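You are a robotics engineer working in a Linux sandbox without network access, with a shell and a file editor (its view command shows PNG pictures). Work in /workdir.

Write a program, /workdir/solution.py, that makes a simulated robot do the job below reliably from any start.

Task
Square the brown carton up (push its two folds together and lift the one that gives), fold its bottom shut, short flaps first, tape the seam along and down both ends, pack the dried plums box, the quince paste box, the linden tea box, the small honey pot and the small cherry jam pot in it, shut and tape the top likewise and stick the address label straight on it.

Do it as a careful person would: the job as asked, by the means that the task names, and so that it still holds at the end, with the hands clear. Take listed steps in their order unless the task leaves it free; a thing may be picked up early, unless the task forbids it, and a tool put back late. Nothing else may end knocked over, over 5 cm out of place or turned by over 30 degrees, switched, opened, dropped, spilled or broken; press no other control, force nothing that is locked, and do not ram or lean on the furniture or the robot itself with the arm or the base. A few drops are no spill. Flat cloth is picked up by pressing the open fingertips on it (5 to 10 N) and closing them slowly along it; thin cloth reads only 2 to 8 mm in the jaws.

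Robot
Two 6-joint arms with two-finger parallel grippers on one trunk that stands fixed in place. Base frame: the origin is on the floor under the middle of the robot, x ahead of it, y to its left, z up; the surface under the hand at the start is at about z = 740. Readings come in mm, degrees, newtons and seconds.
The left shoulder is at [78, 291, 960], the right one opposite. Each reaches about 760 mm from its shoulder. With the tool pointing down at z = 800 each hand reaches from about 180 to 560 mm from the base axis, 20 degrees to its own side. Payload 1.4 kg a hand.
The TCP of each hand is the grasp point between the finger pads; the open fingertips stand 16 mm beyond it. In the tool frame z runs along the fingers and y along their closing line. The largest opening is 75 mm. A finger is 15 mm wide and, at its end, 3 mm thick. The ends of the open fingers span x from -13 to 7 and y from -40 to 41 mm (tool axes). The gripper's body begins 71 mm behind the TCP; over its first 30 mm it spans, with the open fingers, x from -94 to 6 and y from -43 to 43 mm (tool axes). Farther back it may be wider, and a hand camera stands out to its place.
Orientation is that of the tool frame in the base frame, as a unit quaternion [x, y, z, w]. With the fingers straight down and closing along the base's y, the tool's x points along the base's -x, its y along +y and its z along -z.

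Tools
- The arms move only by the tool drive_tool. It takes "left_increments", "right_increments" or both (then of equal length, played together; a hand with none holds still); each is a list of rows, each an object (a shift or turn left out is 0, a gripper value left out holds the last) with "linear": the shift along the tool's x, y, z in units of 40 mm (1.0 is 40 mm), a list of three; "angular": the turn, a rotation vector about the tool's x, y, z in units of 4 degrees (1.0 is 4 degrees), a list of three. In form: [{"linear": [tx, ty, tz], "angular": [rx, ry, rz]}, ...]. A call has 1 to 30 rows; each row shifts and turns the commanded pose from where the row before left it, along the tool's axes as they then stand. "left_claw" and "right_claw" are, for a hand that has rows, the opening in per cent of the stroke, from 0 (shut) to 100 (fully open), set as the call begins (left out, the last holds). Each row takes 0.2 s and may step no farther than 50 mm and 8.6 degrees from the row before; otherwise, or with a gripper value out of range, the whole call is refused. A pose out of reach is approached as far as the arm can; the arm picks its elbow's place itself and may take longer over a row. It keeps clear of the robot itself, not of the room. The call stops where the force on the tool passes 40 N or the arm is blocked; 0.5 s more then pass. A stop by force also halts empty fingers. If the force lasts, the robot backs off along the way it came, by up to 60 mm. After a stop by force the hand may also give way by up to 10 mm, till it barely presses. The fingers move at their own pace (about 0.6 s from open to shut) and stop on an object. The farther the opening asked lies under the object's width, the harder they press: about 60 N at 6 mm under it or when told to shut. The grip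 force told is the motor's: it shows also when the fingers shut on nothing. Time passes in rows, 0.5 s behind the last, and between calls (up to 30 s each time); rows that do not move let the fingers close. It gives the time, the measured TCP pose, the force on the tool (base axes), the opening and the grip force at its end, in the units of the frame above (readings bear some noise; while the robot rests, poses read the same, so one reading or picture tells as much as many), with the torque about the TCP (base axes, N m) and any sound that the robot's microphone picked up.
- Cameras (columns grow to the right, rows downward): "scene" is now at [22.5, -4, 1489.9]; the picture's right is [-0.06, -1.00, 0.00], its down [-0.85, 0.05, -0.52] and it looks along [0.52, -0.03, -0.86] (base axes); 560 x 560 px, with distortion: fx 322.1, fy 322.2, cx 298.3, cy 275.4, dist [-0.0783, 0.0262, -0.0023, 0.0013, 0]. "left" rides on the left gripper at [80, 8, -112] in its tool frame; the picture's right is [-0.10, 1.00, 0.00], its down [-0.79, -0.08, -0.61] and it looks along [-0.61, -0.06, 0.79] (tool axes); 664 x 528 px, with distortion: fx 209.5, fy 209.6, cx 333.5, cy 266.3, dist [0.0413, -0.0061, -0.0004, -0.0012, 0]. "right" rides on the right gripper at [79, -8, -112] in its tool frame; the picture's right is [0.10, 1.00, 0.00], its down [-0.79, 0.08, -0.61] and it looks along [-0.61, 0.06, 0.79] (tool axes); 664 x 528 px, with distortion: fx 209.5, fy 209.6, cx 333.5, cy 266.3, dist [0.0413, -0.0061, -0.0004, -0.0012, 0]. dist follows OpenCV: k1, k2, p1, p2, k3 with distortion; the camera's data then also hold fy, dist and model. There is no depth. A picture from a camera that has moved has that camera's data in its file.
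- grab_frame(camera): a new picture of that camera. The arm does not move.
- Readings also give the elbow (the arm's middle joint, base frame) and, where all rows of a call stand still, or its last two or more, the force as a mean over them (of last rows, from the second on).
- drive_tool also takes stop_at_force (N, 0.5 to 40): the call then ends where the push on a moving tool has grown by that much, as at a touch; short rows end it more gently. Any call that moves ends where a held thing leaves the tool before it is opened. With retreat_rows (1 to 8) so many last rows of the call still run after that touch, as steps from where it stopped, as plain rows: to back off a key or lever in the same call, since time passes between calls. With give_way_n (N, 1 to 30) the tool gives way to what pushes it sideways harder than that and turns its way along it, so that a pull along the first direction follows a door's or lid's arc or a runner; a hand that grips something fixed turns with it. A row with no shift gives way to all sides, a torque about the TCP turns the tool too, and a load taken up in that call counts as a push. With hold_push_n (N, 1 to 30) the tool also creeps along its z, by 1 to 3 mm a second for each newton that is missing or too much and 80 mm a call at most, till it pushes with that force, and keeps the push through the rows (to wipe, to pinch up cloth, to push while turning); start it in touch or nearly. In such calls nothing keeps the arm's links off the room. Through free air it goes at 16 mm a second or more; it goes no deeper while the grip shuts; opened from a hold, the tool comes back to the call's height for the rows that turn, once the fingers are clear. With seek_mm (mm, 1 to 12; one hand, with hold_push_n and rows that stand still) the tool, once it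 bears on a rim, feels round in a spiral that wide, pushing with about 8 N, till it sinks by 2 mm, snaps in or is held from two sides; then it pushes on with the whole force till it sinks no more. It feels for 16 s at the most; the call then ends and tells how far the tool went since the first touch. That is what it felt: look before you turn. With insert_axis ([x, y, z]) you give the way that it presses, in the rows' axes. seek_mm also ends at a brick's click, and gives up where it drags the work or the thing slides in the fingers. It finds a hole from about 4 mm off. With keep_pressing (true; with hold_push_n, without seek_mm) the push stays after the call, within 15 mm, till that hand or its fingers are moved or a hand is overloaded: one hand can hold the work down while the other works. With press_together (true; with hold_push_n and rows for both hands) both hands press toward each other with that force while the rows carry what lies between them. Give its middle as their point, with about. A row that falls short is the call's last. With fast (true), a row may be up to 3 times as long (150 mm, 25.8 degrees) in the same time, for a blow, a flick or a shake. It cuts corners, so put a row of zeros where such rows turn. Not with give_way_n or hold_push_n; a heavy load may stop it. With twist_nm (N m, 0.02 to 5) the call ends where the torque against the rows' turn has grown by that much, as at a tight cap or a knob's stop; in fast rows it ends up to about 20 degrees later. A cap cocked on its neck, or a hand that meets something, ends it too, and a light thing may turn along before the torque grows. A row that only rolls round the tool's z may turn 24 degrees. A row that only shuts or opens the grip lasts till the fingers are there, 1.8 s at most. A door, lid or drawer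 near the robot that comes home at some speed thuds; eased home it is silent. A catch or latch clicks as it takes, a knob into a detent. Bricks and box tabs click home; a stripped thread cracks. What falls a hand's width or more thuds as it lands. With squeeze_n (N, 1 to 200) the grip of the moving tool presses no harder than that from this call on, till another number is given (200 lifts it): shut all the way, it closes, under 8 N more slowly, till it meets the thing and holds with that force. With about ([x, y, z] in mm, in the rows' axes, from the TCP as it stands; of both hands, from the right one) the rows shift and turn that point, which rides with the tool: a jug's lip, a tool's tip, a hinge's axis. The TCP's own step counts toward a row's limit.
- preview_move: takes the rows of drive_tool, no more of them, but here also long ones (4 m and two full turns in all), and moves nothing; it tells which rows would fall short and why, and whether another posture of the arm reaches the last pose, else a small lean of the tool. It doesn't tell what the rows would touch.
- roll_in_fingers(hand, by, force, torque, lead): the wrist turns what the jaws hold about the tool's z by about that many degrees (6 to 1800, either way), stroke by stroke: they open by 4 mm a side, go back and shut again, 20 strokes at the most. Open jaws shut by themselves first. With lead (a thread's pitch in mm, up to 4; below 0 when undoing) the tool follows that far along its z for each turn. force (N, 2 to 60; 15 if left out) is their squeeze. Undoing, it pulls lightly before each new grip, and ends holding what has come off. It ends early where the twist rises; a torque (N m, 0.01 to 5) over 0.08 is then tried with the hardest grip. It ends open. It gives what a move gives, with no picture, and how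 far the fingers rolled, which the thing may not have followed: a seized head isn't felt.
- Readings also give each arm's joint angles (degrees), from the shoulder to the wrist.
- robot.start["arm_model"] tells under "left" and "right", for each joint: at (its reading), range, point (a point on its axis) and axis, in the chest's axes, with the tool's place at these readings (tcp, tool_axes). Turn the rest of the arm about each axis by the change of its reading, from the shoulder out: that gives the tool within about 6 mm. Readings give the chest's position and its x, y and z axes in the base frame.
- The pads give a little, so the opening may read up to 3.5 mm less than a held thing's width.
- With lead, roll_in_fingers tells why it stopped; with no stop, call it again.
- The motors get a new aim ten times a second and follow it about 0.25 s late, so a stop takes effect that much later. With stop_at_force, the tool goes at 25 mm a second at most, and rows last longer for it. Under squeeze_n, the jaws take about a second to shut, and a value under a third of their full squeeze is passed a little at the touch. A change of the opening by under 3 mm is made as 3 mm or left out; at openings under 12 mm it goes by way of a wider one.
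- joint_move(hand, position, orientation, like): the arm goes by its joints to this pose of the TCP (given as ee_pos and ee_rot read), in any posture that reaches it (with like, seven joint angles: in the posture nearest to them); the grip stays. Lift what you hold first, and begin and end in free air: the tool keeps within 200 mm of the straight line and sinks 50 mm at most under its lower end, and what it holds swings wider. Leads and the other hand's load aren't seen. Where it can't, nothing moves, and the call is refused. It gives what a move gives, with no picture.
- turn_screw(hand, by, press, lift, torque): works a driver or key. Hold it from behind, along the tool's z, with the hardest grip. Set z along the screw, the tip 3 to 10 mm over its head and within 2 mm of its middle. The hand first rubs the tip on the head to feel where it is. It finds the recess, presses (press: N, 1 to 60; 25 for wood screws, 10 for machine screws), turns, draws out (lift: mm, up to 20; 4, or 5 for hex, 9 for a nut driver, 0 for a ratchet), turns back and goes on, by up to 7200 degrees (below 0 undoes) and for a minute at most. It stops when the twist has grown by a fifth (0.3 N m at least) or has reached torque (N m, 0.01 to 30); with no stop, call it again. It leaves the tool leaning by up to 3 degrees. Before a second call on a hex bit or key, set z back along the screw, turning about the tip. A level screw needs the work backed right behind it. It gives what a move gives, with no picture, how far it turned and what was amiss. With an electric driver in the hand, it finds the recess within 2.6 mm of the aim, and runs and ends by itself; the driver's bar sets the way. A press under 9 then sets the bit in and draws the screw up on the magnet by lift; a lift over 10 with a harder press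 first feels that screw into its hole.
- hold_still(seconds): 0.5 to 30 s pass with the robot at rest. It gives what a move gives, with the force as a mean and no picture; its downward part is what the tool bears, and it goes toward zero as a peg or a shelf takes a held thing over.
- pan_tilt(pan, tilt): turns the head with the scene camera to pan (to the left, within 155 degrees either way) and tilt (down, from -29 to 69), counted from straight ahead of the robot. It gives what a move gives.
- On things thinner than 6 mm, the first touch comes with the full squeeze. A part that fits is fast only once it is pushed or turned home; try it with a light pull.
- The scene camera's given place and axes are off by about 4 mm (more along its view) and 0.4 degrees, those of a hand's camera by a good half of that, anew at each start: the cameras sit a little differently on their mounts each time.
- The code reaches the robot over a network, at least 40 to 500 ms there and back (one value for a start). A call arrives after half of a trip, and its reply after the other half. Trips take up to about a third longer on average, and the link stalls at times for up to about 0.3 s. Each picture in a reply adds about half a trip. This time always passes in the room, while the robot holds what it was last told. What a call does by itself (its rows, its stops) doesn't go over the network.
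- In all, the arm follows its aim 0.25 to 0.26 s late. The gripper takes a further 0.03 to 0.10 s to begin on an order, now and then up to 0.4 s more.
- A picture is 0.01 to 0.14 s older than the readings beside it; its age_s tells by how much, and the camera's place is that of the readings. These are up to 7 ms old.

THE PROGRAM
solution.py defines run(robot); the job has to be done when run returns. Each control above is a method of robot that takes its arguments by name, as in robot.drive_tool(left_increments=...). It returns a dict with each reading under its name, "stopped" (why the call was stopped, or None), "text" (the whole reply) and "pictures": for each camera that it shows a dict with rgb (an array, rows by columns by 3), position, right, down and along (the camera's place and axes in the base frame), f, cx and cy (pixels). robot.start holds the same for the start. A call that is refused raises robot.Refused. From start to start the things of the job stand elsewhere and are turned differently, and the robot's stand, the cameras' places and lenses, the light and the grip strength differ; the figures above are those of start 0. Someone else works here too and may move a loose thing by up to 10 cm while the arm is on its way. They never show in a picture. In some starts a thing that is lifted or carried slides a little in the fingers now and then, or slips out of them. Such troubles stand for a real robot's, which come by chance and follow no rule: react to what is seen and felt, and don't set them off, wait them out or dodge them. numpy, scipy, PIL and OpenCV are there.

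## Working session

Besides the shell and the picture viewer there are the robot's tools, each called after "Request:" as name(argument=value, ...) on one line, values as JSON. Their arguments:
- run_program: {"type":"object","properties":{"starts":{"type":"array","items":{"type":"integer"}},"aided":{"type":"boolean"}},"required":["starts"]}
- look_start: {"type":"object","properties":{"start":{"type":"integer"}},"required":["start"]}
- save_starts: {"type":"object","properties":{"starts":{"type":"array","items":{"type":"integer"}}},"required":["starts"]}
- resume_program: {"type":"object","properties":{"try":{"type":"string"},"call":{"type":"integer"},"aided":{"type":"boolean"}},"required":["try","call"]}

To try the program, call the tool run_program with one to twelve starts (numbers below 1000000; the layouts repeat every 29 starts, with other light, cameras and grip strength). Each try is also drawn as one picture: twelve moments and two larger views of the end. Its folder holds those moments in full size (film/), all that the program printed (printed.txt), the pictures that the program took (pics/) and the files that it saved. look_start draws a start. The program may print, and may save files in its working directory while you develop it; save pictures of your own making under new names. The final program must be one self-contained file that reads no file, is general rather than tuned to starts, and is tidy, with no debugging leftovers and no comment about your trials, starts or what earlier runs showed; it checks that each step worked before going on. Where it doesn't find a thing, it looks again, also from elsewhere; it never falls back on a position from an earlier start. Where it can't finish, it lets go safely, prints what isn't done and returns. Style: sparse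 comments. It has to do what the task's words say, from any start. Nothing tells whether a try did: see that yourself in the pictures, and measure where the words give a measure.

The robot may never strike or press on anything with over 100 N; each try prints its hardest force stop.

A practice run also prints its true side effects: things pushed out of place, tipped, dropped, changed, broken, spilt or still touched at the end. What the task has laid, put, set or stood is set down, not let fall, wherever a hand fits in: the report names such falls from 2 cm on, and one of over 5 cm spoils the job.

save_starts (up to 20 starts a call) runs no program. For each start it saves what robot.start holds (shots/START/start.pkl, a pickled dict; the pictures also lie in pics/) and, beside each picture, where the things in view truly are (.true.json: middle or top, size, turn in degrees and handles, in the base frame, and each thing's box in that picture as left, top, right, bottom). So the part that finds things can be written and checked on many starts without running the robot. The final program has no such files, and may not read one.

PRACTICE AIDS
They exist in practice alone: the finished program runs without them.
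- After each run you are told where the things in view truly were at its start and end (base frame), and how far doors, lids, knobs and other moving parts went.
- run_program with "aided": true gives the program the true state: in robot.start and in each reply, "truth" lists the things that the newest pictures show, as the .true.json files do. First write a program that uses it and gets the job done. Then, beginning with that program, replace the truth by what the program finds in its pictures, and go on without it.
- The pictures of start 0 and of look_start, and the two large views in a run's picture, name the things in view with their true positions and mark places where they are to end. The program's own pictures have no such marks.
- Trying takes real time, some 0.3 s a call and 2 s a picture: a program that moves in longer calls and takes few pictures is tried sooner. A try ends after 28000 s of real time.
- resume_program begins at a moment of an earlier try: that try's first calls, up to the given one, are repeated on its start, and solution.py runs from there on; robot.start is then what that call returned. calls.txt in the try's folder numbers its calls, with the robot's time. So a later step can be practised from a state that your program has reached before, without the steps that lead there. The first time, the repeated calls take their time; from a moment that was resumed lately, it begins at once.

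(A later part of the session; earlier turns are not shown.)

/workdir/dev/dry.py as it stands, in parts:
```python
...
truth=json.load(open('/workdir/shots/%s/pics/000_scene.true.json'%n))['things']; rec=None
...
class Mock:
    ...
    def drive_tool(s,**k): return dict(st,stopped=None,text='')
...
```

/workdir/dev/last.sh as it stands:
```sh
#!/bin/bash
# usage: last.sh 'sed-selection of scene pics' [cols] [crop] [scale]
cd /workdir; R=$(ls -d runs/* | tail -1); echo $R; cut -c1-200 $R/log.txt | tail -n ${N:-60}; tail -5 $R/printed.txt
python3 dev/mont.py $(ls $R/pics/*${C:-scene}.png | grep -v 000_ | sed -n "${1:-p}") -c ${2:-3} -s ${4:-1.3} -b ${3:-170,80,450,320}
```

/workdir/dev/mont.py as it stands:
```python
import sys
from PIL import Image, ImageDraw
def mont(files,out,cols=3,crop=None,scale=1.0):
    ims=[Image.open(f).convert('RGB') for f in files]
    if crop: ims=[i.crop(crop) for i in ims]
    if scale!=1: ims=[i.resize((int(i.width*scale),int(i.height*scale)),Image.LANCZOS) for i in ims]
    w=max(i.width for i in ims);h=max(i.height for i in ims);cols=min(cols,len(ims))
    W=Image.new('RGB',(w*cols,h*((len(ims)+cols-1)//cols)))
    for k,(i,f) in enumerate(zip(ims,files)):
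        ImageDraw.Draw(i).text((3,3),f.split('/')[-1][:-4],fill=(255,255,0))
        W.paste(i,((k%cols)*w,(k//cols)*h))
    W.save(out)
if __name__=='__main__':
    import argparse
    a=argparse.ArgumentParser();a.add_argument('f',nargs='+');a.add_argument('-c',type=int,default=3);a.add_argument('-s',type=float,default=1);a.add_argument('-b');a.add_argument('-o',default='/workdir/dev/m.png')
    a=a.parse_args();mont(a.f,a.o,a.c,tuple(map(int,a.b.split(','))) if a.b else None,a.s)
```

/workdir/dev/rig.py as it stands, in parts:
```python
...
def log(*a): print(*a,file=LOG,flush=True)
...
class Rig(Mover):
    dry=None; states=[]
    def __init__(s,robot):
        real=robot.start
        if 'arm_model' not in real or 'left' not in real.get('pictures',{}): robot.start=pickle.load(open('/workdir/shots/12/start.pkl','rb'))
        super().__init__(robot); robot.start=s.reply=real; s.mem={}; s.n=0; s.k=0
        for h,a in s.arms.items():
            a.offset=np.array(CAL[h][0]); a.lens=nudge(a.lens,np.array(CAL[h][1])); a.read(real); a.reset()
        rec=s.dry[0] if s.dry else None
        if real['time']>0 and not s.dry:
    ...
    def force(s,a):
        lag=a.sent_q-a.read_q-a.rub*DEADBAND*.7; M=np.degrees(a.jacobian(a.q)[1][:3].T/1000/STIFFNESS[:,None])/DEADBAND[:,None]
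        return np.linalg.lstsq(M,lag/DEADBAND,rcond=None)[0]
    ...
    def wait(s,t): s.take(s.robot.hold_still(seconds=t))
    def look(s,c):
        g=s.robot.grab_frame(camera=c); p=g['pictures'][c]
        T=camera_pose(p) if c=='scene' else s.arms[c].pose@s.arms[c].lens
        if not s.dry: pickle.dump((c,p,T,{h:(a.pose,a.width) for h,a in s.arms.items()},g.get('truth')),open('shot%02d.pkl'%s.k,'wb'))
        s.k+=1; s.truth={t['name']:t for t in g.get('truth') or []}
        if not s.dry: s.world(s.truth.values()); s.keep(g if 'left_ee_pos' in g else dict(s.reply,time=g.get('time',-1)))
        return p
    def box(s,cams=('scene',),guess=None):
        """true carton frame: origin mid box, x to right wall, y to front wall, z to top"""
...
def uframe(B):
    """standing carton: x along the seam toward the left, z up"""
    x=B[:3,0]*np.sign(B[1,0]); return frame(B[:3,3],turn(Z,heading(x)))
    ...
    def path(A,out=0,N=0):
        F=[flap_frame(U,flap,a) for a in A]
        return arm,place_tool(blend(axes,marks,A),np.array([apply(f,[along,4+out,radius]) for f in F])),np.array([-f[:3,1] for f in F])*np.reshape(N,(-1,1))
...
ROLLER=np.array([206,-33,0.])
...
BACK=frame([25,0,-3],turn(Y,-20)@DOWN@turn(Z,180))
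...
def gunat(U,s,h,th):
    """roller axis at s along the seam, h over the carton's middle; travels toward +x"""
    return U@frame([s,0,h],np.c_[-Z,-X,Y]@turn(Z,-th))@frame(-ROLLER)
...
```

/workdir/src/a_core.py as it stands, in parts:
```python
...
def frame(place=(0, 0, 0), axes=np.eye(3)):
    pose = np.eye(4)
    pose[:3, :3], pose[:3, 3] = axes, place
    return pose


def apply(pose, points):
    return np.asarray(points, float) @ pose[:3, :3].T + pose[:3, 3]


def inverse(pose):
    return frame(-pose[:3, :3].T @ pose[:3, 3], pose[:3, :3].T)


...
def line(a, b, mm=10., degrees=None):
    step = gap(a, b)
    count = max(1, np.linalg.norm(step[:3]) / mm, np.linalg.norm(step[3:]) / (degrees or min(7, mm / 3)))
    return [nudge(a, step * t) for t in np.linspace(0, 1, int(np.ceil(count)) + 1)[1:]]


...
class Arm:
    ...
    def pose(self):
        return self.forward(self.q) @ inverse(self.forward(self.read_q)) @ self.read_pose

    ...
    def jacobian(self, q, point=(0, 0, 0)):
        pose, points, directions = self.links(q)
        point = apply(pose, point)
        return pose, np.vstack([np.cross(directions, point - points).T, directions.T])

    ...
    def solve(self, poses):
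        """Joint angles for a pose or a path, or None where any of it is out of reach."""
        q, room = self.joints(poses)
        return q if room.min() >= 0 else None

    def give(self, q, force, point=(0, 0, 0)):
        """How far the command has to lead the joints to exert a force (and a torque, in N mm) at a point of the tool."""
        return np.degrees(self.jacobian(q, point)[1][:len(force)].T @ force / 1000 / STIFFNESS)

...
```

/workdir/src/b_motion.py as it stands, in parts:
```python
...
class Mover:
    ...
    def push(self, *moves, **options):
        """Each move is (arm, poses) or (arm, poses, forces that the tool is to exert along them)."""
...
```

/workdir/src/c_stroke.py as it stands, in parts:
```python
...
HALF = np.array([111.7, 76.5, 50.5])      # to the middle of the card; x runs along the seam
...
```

Request:
resume_program(try="043_start12", call=209, aided=true)

```text
start 12: the program ran to its end; ended at 419 s after 23 calls; force stops 0; side effects: sk parcel back bottom is still touched; sk parcel front bottom is still touched; sk tape gun is still touched; picture: runs/044_start12/film.png
truly, at the start (base frame, mm): brown carton middle [440.0, 25.0, 742.0], turned -90.0 degrees; dried plums box middle [327.0, 244.0, 758.0], turned 77.0 degrees; brown carton inside top [395.0, 25.0, 818.0], turned -90.0 degrees; quince paste box middle [357.0, 420.0, 754.0], turned -6.0 degrees; linden tea box middle [530.0, 435.0, 760.0], turned -176.0 degrees; small honey pot middle [483.0, -488.0, 761.0], turned 83.0 degrees; small cherry jam pot middle [563.0, -473.0, 761.0], turned 130.0 degrees; address label middle [550.0, 240.0, 815.0], turned -90.0 degrees; red tape gun middle [456.0, -341.0, 769.0], turned 2.0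 degrees; brown carton left bottom flap middle [355.0, 60.0, 748.0], turned to 0.0 degrees (shut 90.0, open 0.0); brown carton front bottom flap middle [351.0, 25.0, 742.0], turned to 0.0 degrees (shut 90.0, open 0.0); brown carton left wall middle [440.0, 60.0, 748.0], turned to 2.0 degrees (shut 90.0, open 0.0); brown carton right bottom flap middle [355.0, -160.0, 744.0], turned to -0.0 degrees (shut 90.0, open 0.0); brown carton left top flap middle [525.0, 60.0, 748.0], turned to 0.0 degrees (shut 90.0, open 0.0); brown carton back bottom flap middle [351.0, -125.0, 751.0], turned to 0.0 degrees (shut 90.0, open 0.0); label feeder middle [576.0, 240.0, 777.0], turned -90.0 degrees
truly, at the end (base frame, mm): brown carton middle [374.0, -101.0, 866.0], turned -60.0 degrees; dried plums box middle [327.0, 244.0, 758.0], turned 77.0 degrees; linden tea box middle [530.0, 435.0, 760.0], turned -176.0 degrees; small honey pot middle [483.0, -488.0, 761.0], turned 83.0 degrees; small cherry jam pot middle [563.0, -473.0, 761.0], turned 130.0 degrees; address label middle [550.0, 240.0, 815.0], turned -90.0 degrees; brown carton left bottom flap middle [403.0, 1.0, 913.0], turned to 90.0 degrees (shut 90.0, open 0.0); red tape gun middle [555.0, -261.0, 1010.0], turned 121.0 degrees; brown carton left wall middle [384.0, 34.0, 866.0], turned to 89.9 degrees (shut 90.0, open 0.0); brown carton front bottom flap middle [407.0, -82.0, 917.0], turned to 90.3 degrees (shut 90.0, open 0.0); brown carton back bottom flap middle [474.0, -43.0, 917.0], turned to 90.3 degrees (shut 90.0, open 0.0); brown carton back wall middle [507.0, -24.0, 866.0], turned to 90.1 degrees (shut 90.0, open 0.0); brown carton right bottom flap middle [477.0, -126.0, 913.0], turned to 90.0 degrees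 (shut 90.0, open 0.0); brown carton left top flap middle [384.0, 33.0, 782.0], turned to 1.3 degrees (shut 90.0, open 0.0); brown carton front top flap middle [374.0, -101.0, 778.0], turned to 0.7 degrees (shut 90.0, open 0.0); brown carton back top flap middle [506.0, -24.0, 778.0], turned to 1.1 degrees (shut 90.0, open 0.0)
truly, parts that move: brown carton left bottom flap turns from 90 (shut) to 0 (open) degrees: 0 at the start, 0 to 90 on the way, 90 at the end; brown carton front bottom flap turns from 90 (shut) to 0 (open) degrees: 0 at the start, 0 to 90.3 on the way, 90.3 at the end; brown carton left wall turns from 90 (shut) to 0 (open) degrees: 2 at the start, 2 to 89.9 on the way, 89.9 at the end; brown carton right bottom flap turns from 90 (shut) to 0 (open) degrees: -0 at the start, -0 to 90 on the way, 90 at the end; brown carton left top flap turns from 90 (shut) to 0 (open) degrees: 0 at the start, 0 to 1.3 on the way, 1.3 at the end; brown carton back bottom flap turns from 90 (shut) to 0 (open) degrees: 0 at the start, 0 to 90.3 on the way, 90.3 at the end; brown carton right wall turns from 90 (shut) to 0 (open) degrees: 89.5 at the start, 89.5 to 89.5 on the way, 89.5 at the end; brown carton front top flap turns from 90 (shut) to 0 (open) degrees: 1.2 at the start, 0.7 to 1.2 on the way, 0.7 at the end
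```

```bash
cd /workdir; dev/last.sh '2,3p' 3 170,60,500,320 1.7;  R=$(ls -d runs/* | tail -1); tail -3 $R/calls.txt; python3 dev/mont.py dev/m.png $R/pics/*[1-9]_right.png -c 2 -o dev/m.png
```

```text
runs/044_start12
resumed /workdir/runs/043_start12/state.pkl
#0 t=389 BOX a=89.9 [440.  -62.6 866.3] x [ 51. -86.  -0.] z [  -0.    0. -100.] res 0.7 bb=90 fb=90 lb=90 rb=90
right grip 60.6
WARN line 9 right red tape gun -33
WARN line 9 right red tape gun -33
WARN line 9 right red tape gun -33
right grip 22.0
   right at [ 553.8 -245.9 1051.9] err [ 3.1 -0.1  8.   0.1 -1.7  0.1] F [3.7 2.6 0.9] w 21.8
#2 t=418 BOX a=89.9 [440.4 -62.3 866.3] x [ 50. -86.  -0.] z [  -0.    0. -100.] res 0.6 bb=90 fb=90 lb=90 rb=90
230 417.9 s drive_tool
231 418.3 s grab_frame
232 418.8 s grab_frame
```

View /workdir/dev/m.png

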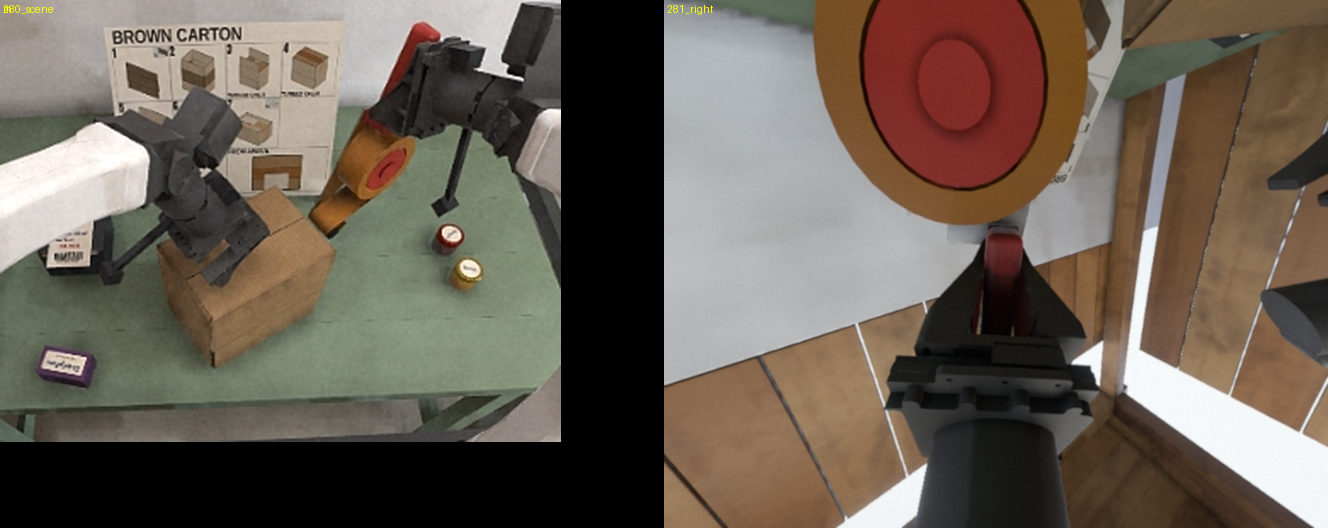

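```bash
cd /workdir; cat >> dev/rig.py <<'EOF'
def seam(d):
    """roller axis (s,h) and inward normal at distance d along the tape's way; d=0 at the first edge's start of rounding"""
    a,t,r=HALF[0]+1.8,HALF[2]+1.8,12; q=r*np.pi/2
    if d<0: ang,p=0,(-a,t+d)
    elif d<q: ang,p=d/r,(-a,t)
    elif d<q+2*a: ang,p=np.pi/2,(d-q-a,t)
    elif d<2*q+2*a: ang,p=(d-2*a)/r,(a,t)
    else: ang,p=np.pi,(a,t-(d-2*q-2*a))
    n=np.array([np.cos(ang),0,-np.sin(ang)]); return np.array([p[0],0,p[1]])-r*n,n
def roll(b,U,D,th,N,out=0,pull=0,**k):
    R=b.right; hold=b.mem['hold']; D,th,N,out=np.broadcast_arrays(np.atleast_1d(D),th,N,out); Ts,Ws=[],[]
    for d,t,f,o in zip(D,th,N,out):
        p,n=seam(d); p=p-o*n; T=gunat(U,p[0],p[2],t)@hold; F=U[:3,:3]@(n*f+np.cross(n,Y)*pull)
        Ts.append(T); Ws.append(np.r_[F,np.cross(apply(U,p)-T[:3,3],F)])
    return b.push((R,Ts,Ws),**k)
def gunlog(b,U):
    R=b.right; G=R.pose@inverse(b.mem['hold']); t=b.truth.get('red tape gun')
    log('   roller',apply(inverse(U),apply(G,ROLLER)),'true-est',U[:3,:3].T@(t['centre']-apply(G,[66.7,17.7,0])) if t else None,'F',U[:3,:3].T@(b.force(R)-Z*R.weight),[n for n in b.truth if 'tape' in n and 'gun' not in n])
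EOF
cat > solution.py <<'EOF'
import sys; sys.path.insert(0,'/workdir/dev')
from rig import *
def run(robot):
    b=Rig(robot); L,R=b.left,b.right
    U=uframe(b.box()); gunlog(b,U); R.weight=3.2
    def see(): b.box(); gunlog(b,U)
    roll(b,U,-50,10,0,np.linspace(20,0,6)); see()
    roll(b,U,-50,10,np.linspace(0,5,5)); see()
    roll(b,U,np.arange(-50,0,5),10,5,pull=1); see()
    roll(b,U,np.arange(0,20,2),10,5,pull=1); see()
    roll(b,U,np.arange(20,70,5),10,6,pull=1); see()
    roll(b,U,np.arange(70,120,5),10,6,pull=1); see()
EOF
python3 dev/dry.py 44 230
```

```text
Traceback (most recent call last):
  File "/workdir/dev/dry.py", line 25, in <module>
    try: solution.run(Mock()); print('dry ok')
         ~~~~~~~~~~~~^^^^^^^^
  File "/workdir/solution.py", line 5, in run
    U=uframe(b.box()); gunlog(b,U); R.weight=3.2
                       ~~~~~~^^^^^
  File "/workdir/dev/rig.py", line 169, in gunlog
    R=b.right; G=R.pose@inverse(b.mem['hold']); t=b.truth.get('red tape gun')
                                                  ^^^^^^^
AttributeError: 'Rig' object has no attribute 'truth'
```

Request:
resume_program(try="044_start12", call=230, aided=true)

```text
start 12: the program ran to its end; ended at 442 s after 19 calls; force stops 0; side effects: sk parcel back bottom is still touched; sk parcel front bottom is still touched; sk tape gun is still touched; picture: runs/045_start12/film.png
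truly, at the start (base frame, mm): brown carton middle [440.0, 25.0, 742.0], turned -90.0 degrees; dried plums box middle [327.0, 244.0, 758.0], turned 77.0 degrees; brown carton inside top [395.0, 25.0, 818.0], turned -90.0 degrees; quince paste box middle [357.0, 420.0, 754.0], turned -6.0 degrees; linden tea box middle [530.0, 435.0, 760.0], turned -176.0 degrees; small honey pot middle [483.0, -488.0, 761.0], turned 83.0 degrees; small cherry jam pot middle [563.0, -473.0, 761.0], turned 130.0 degrees; address label middle [550.0, 240.0, 815.0], turned -90.0 degrees; red tape gun middle [456.0, -341.0, 769.0], turned 2.0 degrees; brown carton left bottom flap middle [355.0, 60.0, 748.0], turned to 0.0 degrees (shut 90.0, open 0.0); brown carton front bottom flap middle [351.0, 25.0, 742.0], turned to 0.0 degrees (shut 90.0, open 0.0); brown carton left wall middle [440.0, 60.0, 748.0], turned to 2.0 degrees (shut 90.0, open 0.0); brown carton right bottom flap middle [355.0, -160.0, 744.0], turned to -0.0 degrees (shut 90.0, open 0.0); brown carton left top flap middle [525.0, 60.0, 748.0], turned to 0.0 degrees (shut 90.0, open 0.0); brown carton back bottom flap middle [351.0, -125.0, 751.0], turned to 0.0 degrees (shut 90.0, open 0.0); label feeder middle [576.0, 240.0, 777.0], turned -90.0 degrees
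truly, at the end (base frame, mm): brown carton middle [373.0, -101.0, 866.0], turned -60.0 degrees; dried plums box middle [327.0, 244.0, 758.0], turned 77.0 degrees; brown carton inside top [440.0, -62.0, 911.0], turned -60.0 degrees; linden tea box middle [530.0, 435.0, 760.0], turned -176.0 degrees; small honey pot middle [483.0, -488.0, 761.0], turned 83.0 degrees; small cherry jam pot middle [563.0, -473.0, 761.0], turned 130.0 degrees; address label middle [550.0, 240.0, 815.0], turned -90.0 degrees; brown carton left bottom flap middle [403.0, 1.0, 913.0], turned to 90.0 degrees (shut 90.0, open 0.0); red tape gun middle [504.0, -222.0, 1024.0], turned -131.0 degrees; brown carton left wall middle [384.0, 35.0, 866.0], turned to 89.9 degrees (shut 90.0, open 0.0); brown carton front bottom flap middle [406.0, -82.0, 917.0], turned to 90.3 degrees (shut 90.0, open 0.0); brown carton back bottom flap middle [473.0, -43.0, 917.0], turned to 90.3 degrees (shut 90.0, open 0.0); brown carton back wall middle [506.0, -24.0, 866.0], turned to 90.1 degrees (shut 90.0, open 0.0); brown carton right bottom flap middle [477.0, -126.0, 913.0], turned to 90.0 degrees (shut 90.0, open 0.0); brown carton left top flap middle [384.0, 34.0, 782.0], turned to 1.2 degrees (shut 90.0, open 0.0); brown carton front top flap middle [373.0, -101.0, 778.0], turned to 0.5 degrees (shut 90.0, open 0.0)
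truly, parts that move: brown carton left bottom flap turns from 90 (shut) to 0 (open) degrees: 0 at the start, 0 to 90 on the way, 90 at the end; brown carton front bottom flap turns from 90 (shut) to 0 (open) degrees: 0 at the start, 0 to 90.3 on the way, 90.3 at the end; brown carton left wall turns from 90 (shut) to 0 (open) degrees: 2 at the start, 2 to 89.9 on the way, 89.9 at the end; brown carton right bottom flap turns from 90 (shut) to 0 (open) degrees: -0 at the start, -0 to 90 on the way, 90 at the end; brown carton left top flap turns from 90 (shut) to 0 (open) degrees: 0 at the start, 0 to 1.3 on the way, 1.2 at the end; brown carton back bottom flap turns from 90 (shut) to 0 (open) degrees: 0 at the start, 0 to 90.3 on the way, 90.3 at the end; brown carton back wall turns from 90 (shut) to 0 (open) degrees: 90.1 at the start, 90.1 to 90.1 on the way, 90.1 at the end; brown carton front top flap turns from 90 (shut) to 0 (open) degrees: 0.9 at the start, 0.5 to 0.9 on the way, 0.5 at the end
```

```bash
cd /workdir; dev/last.sh '2,7p' 3 250,90,450,280 2;  R=$(ls -d runs/* | tail -1); tail -3 $R/calls.txt
```

```text
runs/045_start12
resumed /workdir/runs/044_start12/state.pkl
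#0 t=418 BOX a=89.9 [440.3 -62.4 866.1] x [ 50. -86.  -0.] z [  -0.    0. -100.] res 0.5 bb=90 fb=90 lb=90 rb=90
   roller [-153.9   -6.9   12.4] true-est [-2.9  4.7  2.2] F [ 0.4 -4.5 -3.3] []
#1 t=421 BOX a=89.9 [440.3 -62.4 866.1] x [ 50. -86.  -0.] z [  -0.    0. -100.] res 0.5 bb=90 fb=90 lb=90 rb=90
   roller [-125.3   10.2  -16.2] true-est [-1.9  4.5  2.3] F [ 0.8 -4.5 -1.7] []
#2 t=424 BOX a=89.9 [440.3 -62.4 866.1] x [ 50. -86.  -0.] z [  -0.    0. -100.] res 0.5 bb=90 fb=90 lb=90 rb=90
   roller [-121.2    9.9  -16. ] true-est [-4.9  4.7  2.8] F [8.2 2.2 0.4] []
#3 t=429 BOX a=89.9 [440.3 -62.4 866.1] x [ 50. -86.  -0.] z [  -0.    0. -100.] res 0.5 bb=90 fb=90 lb=90 rb=90
   roller [-121.7    6.5   31.3] true-est [-4.3  5.2  2.2] F [8.5 3.3 1.1] []
#4 t=433 BOX a=89.9 [440.3 -62.4 866.1] x [ 50. -86.  -0.] z [  -0.    0. -100.] res 0.5 bb=90 fb=90 lb=90 rb=90
   roller [-123.6   22.8   23.8] true-est [-3.1  4.7  3.8] F [ 4.1 -1.5 -2.8] []
#5 t=437 BOX a=89.9 [440.3 -62.4 866.1] x [ 50. -86.  -0.] z [  -0.    0. -100.] res 0.5 bb=90 fb=90 lb=90 rb=90
   roller [-122.9   27.8   11.6] true-est [-3.8  5.7  4. ] F [ 9.1  1.  -0.4] []
#6 t=441 BOX a=89.9 [439.6 -62.  866.1] x [ 50. -87.  -0.] z [  -0.    0. -100.] res 0.6 bb=90 fb=90 lb=90 rb=90
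   roller [-120.2   26.7   12.4] true-est [-4.8  6.   4.4] F [15.5  6.1  2.2] []
247 438.0 s preview_move
248 441.2 s drive_tool
249 441.6 s grab_frame
```

View /workdir/dev/m.png

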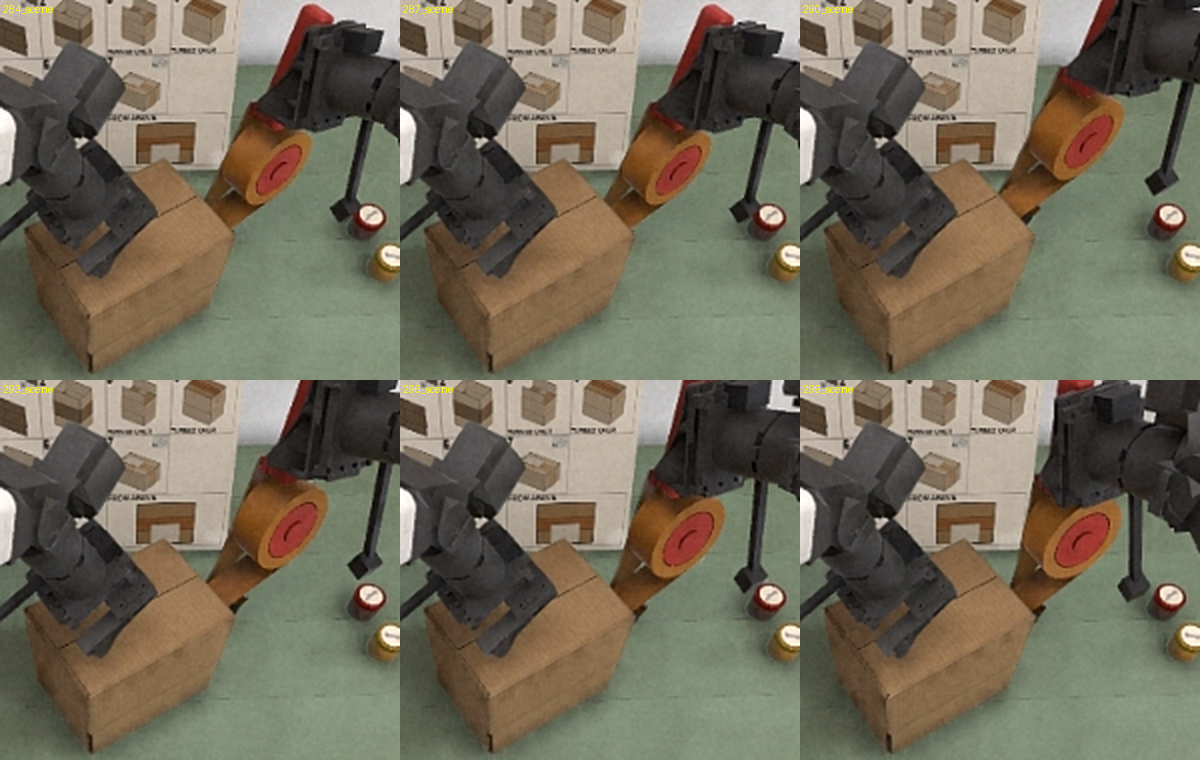

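```bash
cd /workdir; sed -i 's/    dry=None; states=\[\]/    dry=None; states=[]; truth={}/' dev/rig.py
cat > solution.py <<'EOF'
import sys; sys.path.insert(0,'/workdir/dev')
from rig import *
def run(robot):
    b=Rig(robot); L,R=b.left,b.right
    U=uframe(b.box()); U2=frame([0,0,0])@U@frame([-110,10,30]); D=[]
    g=lambda s,h,th:gunat(U2,s,h,th)@BACK
    pts=[(-126,5,10),(-126,35,10),(-126,64,10),(-90,64,10),(-50,64,5),(-10,64,0),(30,64,-10),(30,64,-30),(30,90,-30)]
    for p in pts+pts[-2::-1]+pts[1:4]:
        b.push((R,line(R.goal,g(*p),8)),rest=0); q1=R.q.copy()
        b.look('scene') if len(D)%4==0 else b.wait(.5)
        D.append((R.aim,R.sent_q,R.read_q,R.rub,q1,R.q,b.truth.get('red tape gun') if len(D)%4==0 else None,R.pose))
        log(p,'lag',R.sent_q-R.read_q,'rub',R.rub,'err',R.q-R.aim,'creep',R.q-q1)
    pickle.dump(D,open('D.pkl','wb'))
EOF
python3 dev/dry.py 44 230
```

```text
dry ok
```

Request:
resume_program(try="044_start12", call=230, aided=true)

```text
start 12: the program ran to its end; ended at 491 s after 61 calls; force stops 0; side effects: sk parcel back bottom is still touched; sk parcel front bottom is still touched; sk tape gun is still touched; picture: runs/046_start12/film.png
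truly, at the start (base frame, mm): brown carton middle [440.0, 25.0, 742.0], turned -90.0 degrees; dried plums box middle [327.0, 244.0, 758.0], turned 77.0 degrees; brown carton inside top [395.0, 25.0, 818.0], turned -90.0 degrees; quince paste box middle [357.0, 420.0, 754.0], turned -6.0 degrees; linden tea box middle [530.0, 435.0, 760.0], turned -176.0 degrees; small honey pot middle [483.0, -488.0, 761.0], turned 83.0 degrees; small cherry jam pot middle [563.0, -473.0, 761.0], turned 130.0 degrees; address label middle [550.0, 240.0, 815.0], turned -90.0 degrees; red tape gun middle [456.0, -341.0, 769.0], turned 2.0 degrees; brown carton left bottom flap middle [355.0, 60.0, 748.0], turned to 0.0 degrees (shut 90.0, open 0.0); brown carton front bottom flap middle [351.0, 25.0, 742.0], turned to 0.0 degrees (shut 90.0, open 0.0); brown carton left wall middle [440.0, 60.0, 748.0], turned to 2.0 degrees (shut 90.0, open 0.0); brown carton right bottom flap middle [355.0, -160.0, 744.0], turned to -0.0 degrees (shut 90.0, open 0.0); brown carton left top flap middle [525.0, 60.0, 748.0], turned to 0.0 degrees (shut 90.0, open 0.0); brown carton back bottom flap middle [351.0, -125.0, 751.0], turned to 0.0 degrees (shut 90.0, open 0.0); label feeder middle [576.0, 240.0, 777.0], turned -90.0 degrees
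truly, at the end (base frame, mm): brown carton middle [374.0, -101.0, 866.0], turned -60.0 degrees; dried plums box middle [327.0, 244.0, 758.0], turned 77.0 degrees; brown carton inside top [441.0, -63.0, 911.0], turned -60.0 degrees; linden tea box middle [530.0, 435.0, 760.0], turned -176.0 degrees; small honey pot middle [483.0, -488.0, 761.0], turned 83.0 degrees; small cherry jam pot middle [563.0, -473.0, 761.0], turned 130.0 degrees; address label middle [550.0, 240.0, 815.0], turned -90.0 degrees; brown carton left bottom flap middle [403.0, 1.0, 913.0], turned to 90.0 degrees (shut 90.0, open 0.0); red tape gun middle [565.0, -314.0, 1074.0], turned 130.0 degrees; brown carton left wall middle [384.0, 34.0, 866.0], turned to 89.9 degrees (shut 90.0, open 0.0); brown carton front bottom flap middle [407.0, -82.0, 917.0], turned to 90.3 degrees (shut 90.0, open 0.0); brown carton back bottom flap middle [474.0, -43.0, 917.0], turned to 90.3 degrees (shut 90.0, open 0.0); brown carton back wall middle [507.0, -24.0, 866.0], turned to 90.1 degrees (shut 90.0, open 0.0); brown carton right bottom flap middle [478.0, -126.0, 913.0], turned to 90.0 degrees (shut 90.0, open 0.0); brown carton left top flap middle [385.0, 33.0, 782.0], turned to 1.2 degrees (shut 90.0, open 0.0); brown carton front top flap middle [375.0, -101.0, 778.0], turned to 0.5 degrees (shut 90.0, open 0.0)
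truly, parts that move: brown carton left bottom flap turns from 90 (shut) to 0 (open) degrees: 0 at the start, 0 to 90 on the way, 90 at the end; brown carton front bottom flap turns from 90 (shut) to 0 (open) degrees: 0 at the start, 0 to 90.3 on the way, 90.3 at the end; brown carton left wall turns from 90 (shut) to 0 (open) degrees: 2 at the start, 2 to 89.9 on the way, 89.9 at the end; brown carton right bottom flap turns from 90 (shut) to 0 (open) degrees: -0 at the start, -0 to 90 on the way, 90 at the end; brown carton left top flap turns from 90 (shut) to 0 (open) degrees: 0 at the start, 0 to 1.3 on the way, 1.2 at the end; brown carton back bottom flap turns from 90 (shut) to 0 (open) degrees: 0 at the start, 0 to 90.3 on the way, 90.3 at the end; brown carton back wall turns from 90 (shut) to 0 (open) degrees: 90.1 at the start, 90.1 to 90.1 on the way, 90.1 at the end; brown carton front top flap turns from 90 (shut) to 0 (open) degrees: 0.7 at the start, 0.5 to 0.7 on the way, 0.5 at the end
```

```bash
cd /workdir; R=$(ls -d runs/* | tail -1); cat $R/log.txt | cut -c1-170; cat > /tmp/t2.py <<EOF
import sys,os; sys.path[:0]=['/workdir/dev']; os.chdir('/tmp')
from rig import *
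class Rb: start=pickle.load(open('/workdir/shots/12/start.pkl','rb'))
b=Rig(Rb); R=b.right; D=pickle.load(open('/workdir/$R/D.pkl','rb'))
A=[];y=[]
for aim,sq,rq,rub,q1,q,t,T in D:
    g0=R.give(q,Z,[0,0,0]); cols=[g0]+[(R.give(q,Z,e*100)-g0) for e in np.eye(3)]
    A.append(np.c_[np.array(cols).T,np.diag(rub)]); y.append(sq-rq)
A=np.vstack(A);y=np.concatenate(y); x=np.linalg.lstsq(A,y,rcond=None)[0]
np.set_printoptions(precision=2); print(x[0],x[1:4]/x[0]*100,apply(BACK,x[1:4]/x[0]*100),x[4:],(y-A@x).reshape(-1,6).std(0),(y-A@x).reshape(-1,6).mean(0))
for aim,sq,rq,rub,q1,q,t,T in D:
    if t: G=T@inverse(BACK); print(G[:3,:3].T@(t['centre']-apply(G,[66.7,17.7,0])),t)
EOF
python3 /tmp/t2.py
```

```text
resumed /workdir/runs/045_start12/state.pkl
#0 t=418 BOX a=89.9 [440.3 -62.4 866.2] x [ 50. -86.  -0.] z [  -0.    0. -100.] res 0.5 bb=90 fb=90 lb=90 rb=90
(-126, 5, 10) lag [ 0.5 -1.  -4.1 -0.3 -1.7 -1. ] rub [-1.  1. -1.  1. -1. -1.] err [-0.7  0.4  2.2 -2.5 -0.4  0.7] creep [0. 0. 0. 0. 0. 0.]
(-126, 35, 10) lag [ 0.5 -0.8 -4.  -0.8 -1.3 -0.9] rub [-1.  1. -1.  1. -1. -1.] err [-0.7  0.3  2.1 -2.1 -0.8  0.6] creep [ 0.   0.  -0.1  0.6  0.   0. ]
(-126, 64, 10) lag [ 0.5 -0.5 -4.6 -0.5 -1.2 -0.9] rub [-1.  1. -1.  1. -1. -1.] err [-0.7 -0.1  2.7 -2.4 -0.9  0.6] creep [0.  0.  0.  0.5 0.  0. ]
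(-90, 64, 10) lag [ 1.2 -3.8 -1.8 -3.4  0.9  0.7] rub [ 1. -1.  1. -1.  1.  1.] err [-1.   1.4  1.3 -1.1 -1.3  0.2] creep [ 0.   0.   0.1 -0.2  0.2  0. ]
(-50, 64, 5) lag [ 1.4 -3.2 -1.9 -3.9  1.5 -1.1] rub [ 1. -1.  1. -1.  1. -1.] err [-1.1  1.   1.3 -1.1 -1.5  0.6] creep [0. 0. 0. 0. 0. 0.]
(-10, 64, 0) lag [ 1.6 -2.8 -1.8 -4.4  1.8 -1.4] rub [ 1. -1.  1. -1.  1. -1.] err [-1.4  0.6  1.2 -1.  -1.4  0.6] creep [ 0.  -0.1  0.   0.   0.4  0. ]
(30, 64, -10) lag [ 1.8 -2.2 -2.1 -5.1  2.5 -2.3] rub [ 1. -1.  1. -1.  1. -1.] err [-1.6 -0.   1.5 -0.7 -1.6  1. ] creep [ 0.  -0.1  0.1 -0.1  0.5 -0.1]
(30, 64, -30) lag [ 1.6  0.2 -2.1 -5.1  3.4 -3. ] rub [ 1.  1.  1. -1.  1. -1.] err [-1.4 -0.5  1.5 -0.2 -1.8  0.8] creep [ 0.1  0.   0.  -0.4  1.1 -0.5]
(30, 90, -30) lag [ 1.6  0.4 -4.4 -2.3  3.2 -2.9] rub [ 1.  1. -1.  1.  1. -1.] err [-1.4 -0.8  2.3 -1.7 -1.6  0.7] creep [0. 0. 0. 0. 0. 0.]
(30, 64, -30) lag [ 1.6 -1.9 -1.6 -5.7  3.  -2.9] rub [ 1. -1.  1. -1.  1. -1.] err [-1.4 -0.2  1.   0.4 -1.4  0.7] creep [ 0.  -0.1  0.1 -0.5  0.1  0. ]
(30, 64, -10) lag [ 1.5 -0.2 -4.1 -3.1  1.4 -0.9] rub [-1.  1. -1.  1. -1.  1.] err [-1.7 -0.2  2.  -1.3 -2.1  0.7] creep [ 0.   0.  -0.1  0.3 -0.7  0.3]
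(-10, 64, 0) lag [ 1.1 -0.5 -4.2 -2.5  0.4  0. ] rub [-1.  1. -1.  1. -1.  1.] err [-1.3  0.1  2.1 -1.5 -1.6  0.3] creep [ 0.   0.  -0.1  0.1 -0.4  0. ]
(-50, 64, 5) lag [ 0.6 -0.5 -4.3 -1.8 -1.2  0. ] rub [-1.  1. -1.  1. -1.  1.] err [-0.8  0.1  2.3 -1.8 -0.4  0.6] creep [0. 0. 0. 0. 0. 0.]
(-90, 64, 10) lag [ 0.6 -0.6 -4.2 -1.3 -1.4  0.4] rub [-1.  1. -1.  1. -1.  1.] err [-0.8  0.   2.3 -1.8 -0.6  0.5] creep [ 0.   0.  -0.1  0.2 -0.3  0.1]
(-126, 64, 10) lag [ 0.6 -0.7 -4.3 -1.1 -1.4 -0.6] rub [-1.  1. -1.  1. -1. -1.] err [-0.8  0.1  2.4 -1.8 -0.7  0.3] creep [ 0.   0.  -0.1  0.3 -0.3 -0.1]
(-126, 35, 10) lag [ 0.6 -3.5 -1.8 -3.1 -1.2 -0.4] rub [-1. -1.  1. -1. -1. -1.] err [-0.8  1.2  1.3 -1.2 -0.9  0.1] creep [ 0.   0.   0.  -0.8  0.   0. ]
(-126, 5, 10) lag [ 0.6 -3.9 -1.7 -3.6 -1.1 -0.4] rub [-1. -1.  1. -1. -1. -1.] err [-0.8  1.5  1.2 -0.6 -1.   0.1] creep [0. 0. 0. 0. 0. 0.]
(-126, 35, 10) lag [ 0.6 -1.7 -5.1  0.  -1.2 -0.4] rub [-1.  1. -1.  1. -1. -1.] err [-0.8  1.2  3.2 -2.9 -0.9  0.1] creep [0.  0.  0.  0.1 0.  0. ]
(-126, 64, 10) lag [ 0.7 -0.6 -5.5  0.2 -1.2 -0.4] rub [-1.  1. -1.  1. -1. -1.] err [-0.9 -0.   3.6 -3.1 -0.9  0.1] creep [-0.1  0.   0.   0.4  0.   0. ]
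(-90, 64, 10) lag [ 1.2 -3.2 -2.5 -3.   0.6  0.2] rub [ 1. -1.  1. -1.  1.  1.] err [-1.   0.8  2.  -1.5 -1.   0.7] creep [ 0.   0.   0.  -0.2  0.2  0.1]
9.870354636761073 [  43.98  -11.61 -149.72] [ 15.12  11.61 152.73] [0.2  1.42 1.36 1.52 1.33 0.61] [0.33 0.36 0.4  0.91 0.73 0.43] [ 1.05  0.6  -1.03  0.25  0.23 -0.26]
[-0.87 -1.29  4.7 ] {'name': 'red tape gun', 'centre': [583.0, -341.0, 1019.0], 'size': [307.0, 125.0, 58.0], 'yaw': 128.0, 'tilt': 89, 'foot_top_z': [855.0, 1183.0], 'handles': [[587.0, -341.0, 1114.0]]}
[-2.88  1.69  5.55] {'name': 'red tape gun', 'centre': [541.0, -269.0, 1084.0], 'size': [307.0, 125.0, 58.0], 'yaw': 137.0, 'tilt': 88, 'foot_top_z': [922.0, 1245.0], 'handles': [[541.0, -263.0, 1178.0]]}
[-1.78 -2.15  7.26] {'name': 'red tape gun', 'centre': [453.0, -121.0, 1124.0], 'size': [307.0, 125.0, 58.0], 'yaw': -63.0, 'tilt': 88, 'foot_top_z': [959.0, 1290.0], 'handles': [[425.0, -68.0, 1198.0]]}
[-3.49 -2.63  5.38] {'name': 'red tape gun', 'centre': [538.0, -266.0, 1086.0], 'size': [307.0, 125.0, 58.0], 'yaw': 136.0, 'tilt': 88, 'foot_top_z': [925.0, 1246.0], 'handles': [[538.0, -259.0, 1181.0]]}
[-2.33  0.38  2.61] {'name': 'red tape gun', 'centre': [584.0, -342.0, 1013.0], 'size': [307.0, 125.0, 58.0], 'yaw': 131.0, 'tilt': 88, 'foot_top_z': [849.0, 1178.0], 'handles': [[589.0, -344.0, 1108.0]]}
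```

```bash
cd /workdir; cat >> /tmp/t2.py <<EOF
print()
for sel in (slice(0,17),slice(0,20)):
  A=[];y=[]
  for aim,sq,rq,rub,q1,q,t,T in D[sel]:
    g0=R.give(q,Z,[0,0,0]); cols=[g0]+[(R.give(q,Z,e*100)-g0) for e in np.eye(3)]
    T,J=R.jacobian(sq); M=np.eye(6); M[:3,3:]=-np.cross(np.eye(3),T[:3,3]-[500,-250,1050]); M[:,3:]*=np.pi/180
    A.append(np.c_[np.array(cols).T,np.diag(rub),-np.degrees(np.linalg.solve(J,M))]); y.append(sq-rq)
  A=np.vstack(A);y=np.concatenate(y); x=np.linalg.lstsq(A,y,rcond=None)[0]
  print(x[0],apply(BACK,x[1:4]/x[0]*100),'fric',x[4:10],'D',x[10:],(y-A@x).reshape(-1,6).std(0),(y-A@x).reshape(-1,6).mean(0))
print((y-A@x).reshape(-1,6))
EOF
python3 /tmp/t2.py | tail -24; python3 - <<'EOF'
import pickle
s=pickle.load(open('/workdir/shots/12/start.pkl','rb')); print(s.keys()); print(s['text'][:1500])
EOF
```

```text
[-2.33  0.38  2.61] {'name': 'red tape gun', 'centre': [584.0, -342.0, 1013.0], 'size': [307.0, 125.0, 58.0], 'yaw': 131.0, 'tilt': 88, 'foot_top_z': [849.0, 1178.0], 'handles': [[589.0, -344.0, 1108.0]]}

4.530966326932706 [76.35 14.23 13.05] fric [0.25 1.3  1.16 1.24 0.9  0.62] D [  0.42  -4.46 -10.45   0.75   0.83  -0.07] [0.09 0.21 0.17 0.33 0.3  0.19] [ 0.   -0.01 -0.    0.    0.02  0.01]
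4.831888844752552 [72.69 10.14 23.59] fric [0.25 1.27 1.2  1.28 0.9  0.56] D [  0.32  -4.26 -10.35   0.84   0.81  -0.09] [0.09 0.26 0.35 0.4  0.29 0.21] [-0.   -0.01  0.01 -0.    0.02  0.02]
[[-0.02  0.2  -0.02  0.42 -0.37 -0.3 ]
 [-0.06  0.18  0.32 -0.11  0.01 -0.23]
 [-0.11  0.32  0.04  0.05  0.07 -0.26]
 [ 0.03 -0.46  0.28 -0.13  0.23  0.26]
 [-0.01 -0.11  0.14  0.02  0.24 -0.09]
 [ 0.03  0.04  0.25  0.15 -0.07 -0.04]
 [ 0.02  0.31 -0.12  0.17 -0.1  -0.33]
 [ 0.03 -0.21 -0.36  0.29  0.24  0.04]
 [-0.1  -0.08 -0.05  0.61 -0.05  0.12]
 [-0.04  0.19  0.14 -0.32 -0.22  0.19]
 [ 0.23 -0.2   0.37 -0.39  0.63 -0.02]
 [ 0.04 -0.19  0.33 -0.51  0.35  0.29]
 [-0.21  0.07  0.13 -0.36 -0.7  -0.04]
 [-0.08  0.21  0.27 -0.47 -0.32 -0.04]
 [-0.    0.12  0.33 -0.58 -0.12  0.04]
 [ 0.02  0.01  0.15  0.05  0.13  0.28]
 [ 0.06 -0.19  0.   -0.52  0.31  0.28]
 [ 0.04 -0.72 -0.79  0.6   0.15  0.25]
 [ 0.09  0.23 -0.86  0.74  0.07  0.25]
 [ 0.03  0.13 -0.42  0.29 -0.08 -0.25]]
dict_keys(['stopped', 'text', 'time', 'left_ee_pos', 'left_ee_rot', 'left_ft_force', 'left_moment', 'left_gripper_width', 'left_finger_force', 'left_joint angles', 'left_elbow', 'right_ee_pos', 'right_ee_rot', 'right_ft_force', 'right_moment', 'right_gripper_width', 'right_finger_force', 'right_joint angles', 'right_elbow', 'chest position', 'chest axes', 'head pan, tilt', 'pictures', 'arm_model'])
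time: 0.0
left_ee_pos: [286.9, 170.6, 1017.3]
left_ee_rot: [0.003, 1.0, -0.004, -0.002]
left_ft_force: [0.5, 0.4, 1.1]
left_moment: [0.0, -0.01, -0.05]
left_gripper_width: 75.1
left_finger_force: 0.1
left_joint angles: [25.3, 6.7, 0.0, 89.1, 84.2, 89.4, 25.0]
left_elbow: [106.0, 277.9, 1222.3]
right_ee_pos: [278.1, -442.4, 951.9]
right_ee_rot: [0.005, 1.0, 0.002, -0.005]
right_ft_force: [0.3, 0.4, -1.2]
right_moment: [0.03, -0.01, 0.02]
right_gripper_width: 75.1
right_finger_force: 0.3
right_joint angles: [-28.5, 6.7, 0.0, 104.1, 69.9, 90.1, -27.9]
right_elbow: [105.1, -324.1, 1221.9]
chest position: [0.1, 0.0, 960.0]
chest axes: [[1.0, 0.0, 0.0], [0.0, 1.0, 0.0], [0.0, 0.0, 1.0]]
head pan, tilt: [-2.3, 66.8]
```

```bash
cd /workdir; cat > /tmp/t3.py <<EOF
import sys,os; sys.path[:0]=['/workdir/dev']; os.chdir('/tmp')
from rig import *
for run in sys.argv[1:]:
  S=pickle.load(open(glob.glob('/workdir/runs/%s*/state.pkl'%run)[0],'rb')); last=None; o=[]
  for t,_,p in S:
    a=pickle.loads(p)[0]['right']; g=gap(a.read_pose,a.sent)
    if last is None or np.abs(g-last).max()>.8: o.append('%.0f %s %.0f|%.0f'%(t,g[:3].round(),np.linalg.norm(g[:3]),np.linalg.norm(g[3:])))
    last=g
  print(run,'; '.join(o))
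EOF
python3 /tmp/t3.py 044 046
```

```text
044 -1 [-2.  3.  8.] 9|2; 395 [ 1. -2.  6.] 6|2; 398 [-1. -3.  2.] 4|1; 400 [ 9. -2. 18.] 20|3; 402 [ 4.  3. 13.] 14|2; 406 [ 16. -10.  31.] 36|6; 409 [12. -9. 33.] 36|6; 415 [ 9. 10. 68.] 70|11; 416 [ 4.  8. 60.] 61|9; 418 [ 3.  7. 49.] 49|8
046 -1 [ 3.  7. 49.] 49|8; 422 [ 6.  6. 40.] 41|7; 425 [ 4.  6. 38.] 38|6; 426 [ 5.  5. 39.] 40|7; 428 [ 3.  6. 38.] 38|6; 429 [ 4.  6. 39.] 40|7; 432 [-1.  9. 53.] 54|8; 433 [-2. 10. 53.] 54|8; 436 [ 1.  7. 52.] 53|10; 439 [ 1.  6. 52.] 53|10; 440 [ 1.  8. 52.] 53|10; 443 [ 3.  5. 54.] 54|10; 445 [ 2.  6. 54.] 55|10; 448 [ 8.  5. 38.] 39|8; 449 [ 7.  7. 36.] 38|7; 451 [ 4.  6. 42.] 43|6; 454 [ 1.  4. 52.] 52|10; 455 [ 1.  3. 50.] 50|9; 458 [ 6. 11. 46.] 48|7; 459 [ 7. 10. 46.] 48|8; 463 [ 6. 10. 46.] 48|7; 464 [ 7.  8. 46.] 47|7; 467 [ 5.  8. 44.] 45|7; 470 [ 4.  8. 41.] 41|6; 471 [ 4.  7. 41.] 41|6; 474 [ 3.  8. 40.] 41|7; 477 [ 1.  8. 55.] 56|10; 478 [-1.  8. 53.] 54|9; 480 [ 3.  7. 57.] 57|10; 483 [ 3.  7. 53.] 53|7; 486 [ 2.  8. 43.] 44|6; 488 [ 3.  7. 44.] 45|6; 490 [ 0.  9. 53.] 54|9
```

```bash
cd /workdir; cat > solution.py <<'EOF'
import sys; sys.path.insert(0,'/workdir/dev')
from rig import *
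def run(robot):
    b=Rig(robot); L,R=b.left,b.right
    log(R.sent)
    for rows in([{}],[{'linear':[0,0,.1]}],[{'linear':[0,0,20]}],[{'angular':[0,0,40]}]):
        p=robot.preview_move(right_increments=rows); log({k:v for k,v in p.items() if k!='text'}.keys(),p['text'])
    r=robot.drive_tool(right_increments=[{}]); log(r['text'])
    spin=Rotation.from_matrix(R.sent[:3,:3]).as_quat()
    r=robot.joint_move(hand='right',position=R.sent[:3,3].tolist(),orientation=spin.tolist()); log(r['text'])
    r=robot.drive_tool(right_increments=[{}]); log(r['text'])
EOF
```

```text
(no output)
```

Request:
resume_program(try="044_start12", call=230)

```text
start 12: the program ran to its end; ended at 423 s after 7 calls; force stops 0; side effects: sk parcel back bottom is still touched; sk parcel front bottom is still touched; sk tape gun is still touched; picture: runs/047_start12/film.png
truly, at the start (base frame, mm): brown carton middle [440.0, 25.0, 742.0], turned -90.0 degrees; dried plums box middle [327.0, 244.0, 758.0], turned 77.0 degrees; brown carton inside top [395.0, 25.0, 818.0], turned -90.0 degrees; quince paste box middle [357.0, 420.0, 754.0], turned -6.0 degrees; linden tea box middle [530.0, 435.0, 760.0], turned -176.0 degrees; small honey pot middle [483.0, -488.0, 761.0], turned 83.0 degrees; small cherry jam pot middle [563.0, -473.0, 761.0], turned 130.0 degrees; address label middle [550.0, 240.0, 815.0], turned -90.0 degrees; red tape gun middle [456.0, -341.0, 769.0], turned 2.0 degrees; brown carton left bottom flap middle [355.0, 60.0, 748.0], turned to 0.0 degrees (shut 90.0, open 0.0); brown carton front bottom flap middle [351.0, 25.0, 742.0], turned to 0.0 degrees (shut 90.0, open 0.0); brown carton left wall middle [440.0, 60.0, 748.0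], turned to 2.0 degrees (shut 90.0, open 0.0); brown carton right bottom flap middle [355.0, -160.0, 744.0], turned to -0.0 degrees (shut 90.0, open 0.0); brown carton left top flap middle [525.0, 60.0, 748.0], turned to 0.0 degrees (shut 90.0, open 0.0); brown carton back bottom flap middle [351.0, -125.0, 751.0], turned to 0.0 degrees (shut 90.0, open 0.0); label feeder middle [576.0, 240.0, 777.0], turned -90.0 degrees
truly, at the end (base frame, mm): brown carton middle [374.0, -101.0, 866.0], turned -60.0 degrees; dried plums box middle [327.0, 244.0, 758.0], turned 77.0 degrees; brown carton inside top [440.0, -63.0, 911.0], turned -60.0 degrees; linden tea box middle [530.0, 435.0, 760.0], turned -176.0 degrees; small honey pot middle [483.0, -488.0, 761.0], turned 83.0 degrees; small cherry jam pot middle [563.0, -473.0, 761.0], turned 130.0 degrees; address label middle [550.0, 240.0, 815.0], turned -90.0 degrees; brown carton left bottom flap middle [403.0, 1.0, 913.0], turned to 90.0 degrees (shut 90.0, open 0.0); red tape gun middle [552.0, -256.0, 1011.0], turned 125.0 degrees; brown carton left wall middle [384.0, 34.0, 866.0], turned to 89.9 degrees (shut 90.0, open 0.0); brown carton front bottom flap middle [407.0, -82.0, 917.0], turned to 90.3 degrees (shut 90.0, open 0.0); brown carton back bottom flap middle [474.0, -43.0, 917.0], turned to 90.3 degrees (shut 90.0, open 0.0); brown carton back wall middle [507.0, -24.0, 866.0], turned to 90.1 degrees (shut 90.0, open 0.0); brown carton right bottom flap middle [477.0, -126.0, 913.0], turned to 90.0 degrees (shut 90.0, open 0.0); brown carton left top flap middle [384.0, 33.0, 782.0], turned to 1.3 degrees (shut 90.0, open 0.0); brown carton front top flap middle [374.0, -101.0, 778.0], turned to 0.7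 degrees (shut 90.0, open 0.0)
truly, parts that move: brown carton left bottom flap turns from 90 (shut) to 0 (open) degrees: 0 at the start, 0 to 90 on the way, 90 at the end; brown carton front bottom flap turns from 90 (shut) to 0 (open) degrees: 0 at the start, 0 to 90.3 on the way, 90.3 at the end; brown carton left wall turns from 90 (shut) to 0 (open) degrees: 2 at the start, 2 to 89.9 on the way, 89.9 at the end; brown carton right bottom flap turns from 90 (shut) to 0 (open) degrees: -0 at the start, -0 to 90 on the way, 90 at the end; brown carton left top flap turns from 90 (shut) to 0 (open) degrees: 0 at the start, 0 to 1.3 on the way, 1.3 at the end; brown carton back bottom flap turns from 90 (shut) to 0 (open) degrees: 0 at the start, 0 to 90.3 on the way, 90.3 at the end; brown carton back wall turns from 90 (shut) to 0 (open) degrees: 90.1 at the start, 90.1 to 90.1 on the way, 90.1 at the end; brown carton front top flap turns from 90 (shut) to 0 (open) degrees: 0.7 at the start, 0.7 to 0.7 on the way, 0.7 at the end
```

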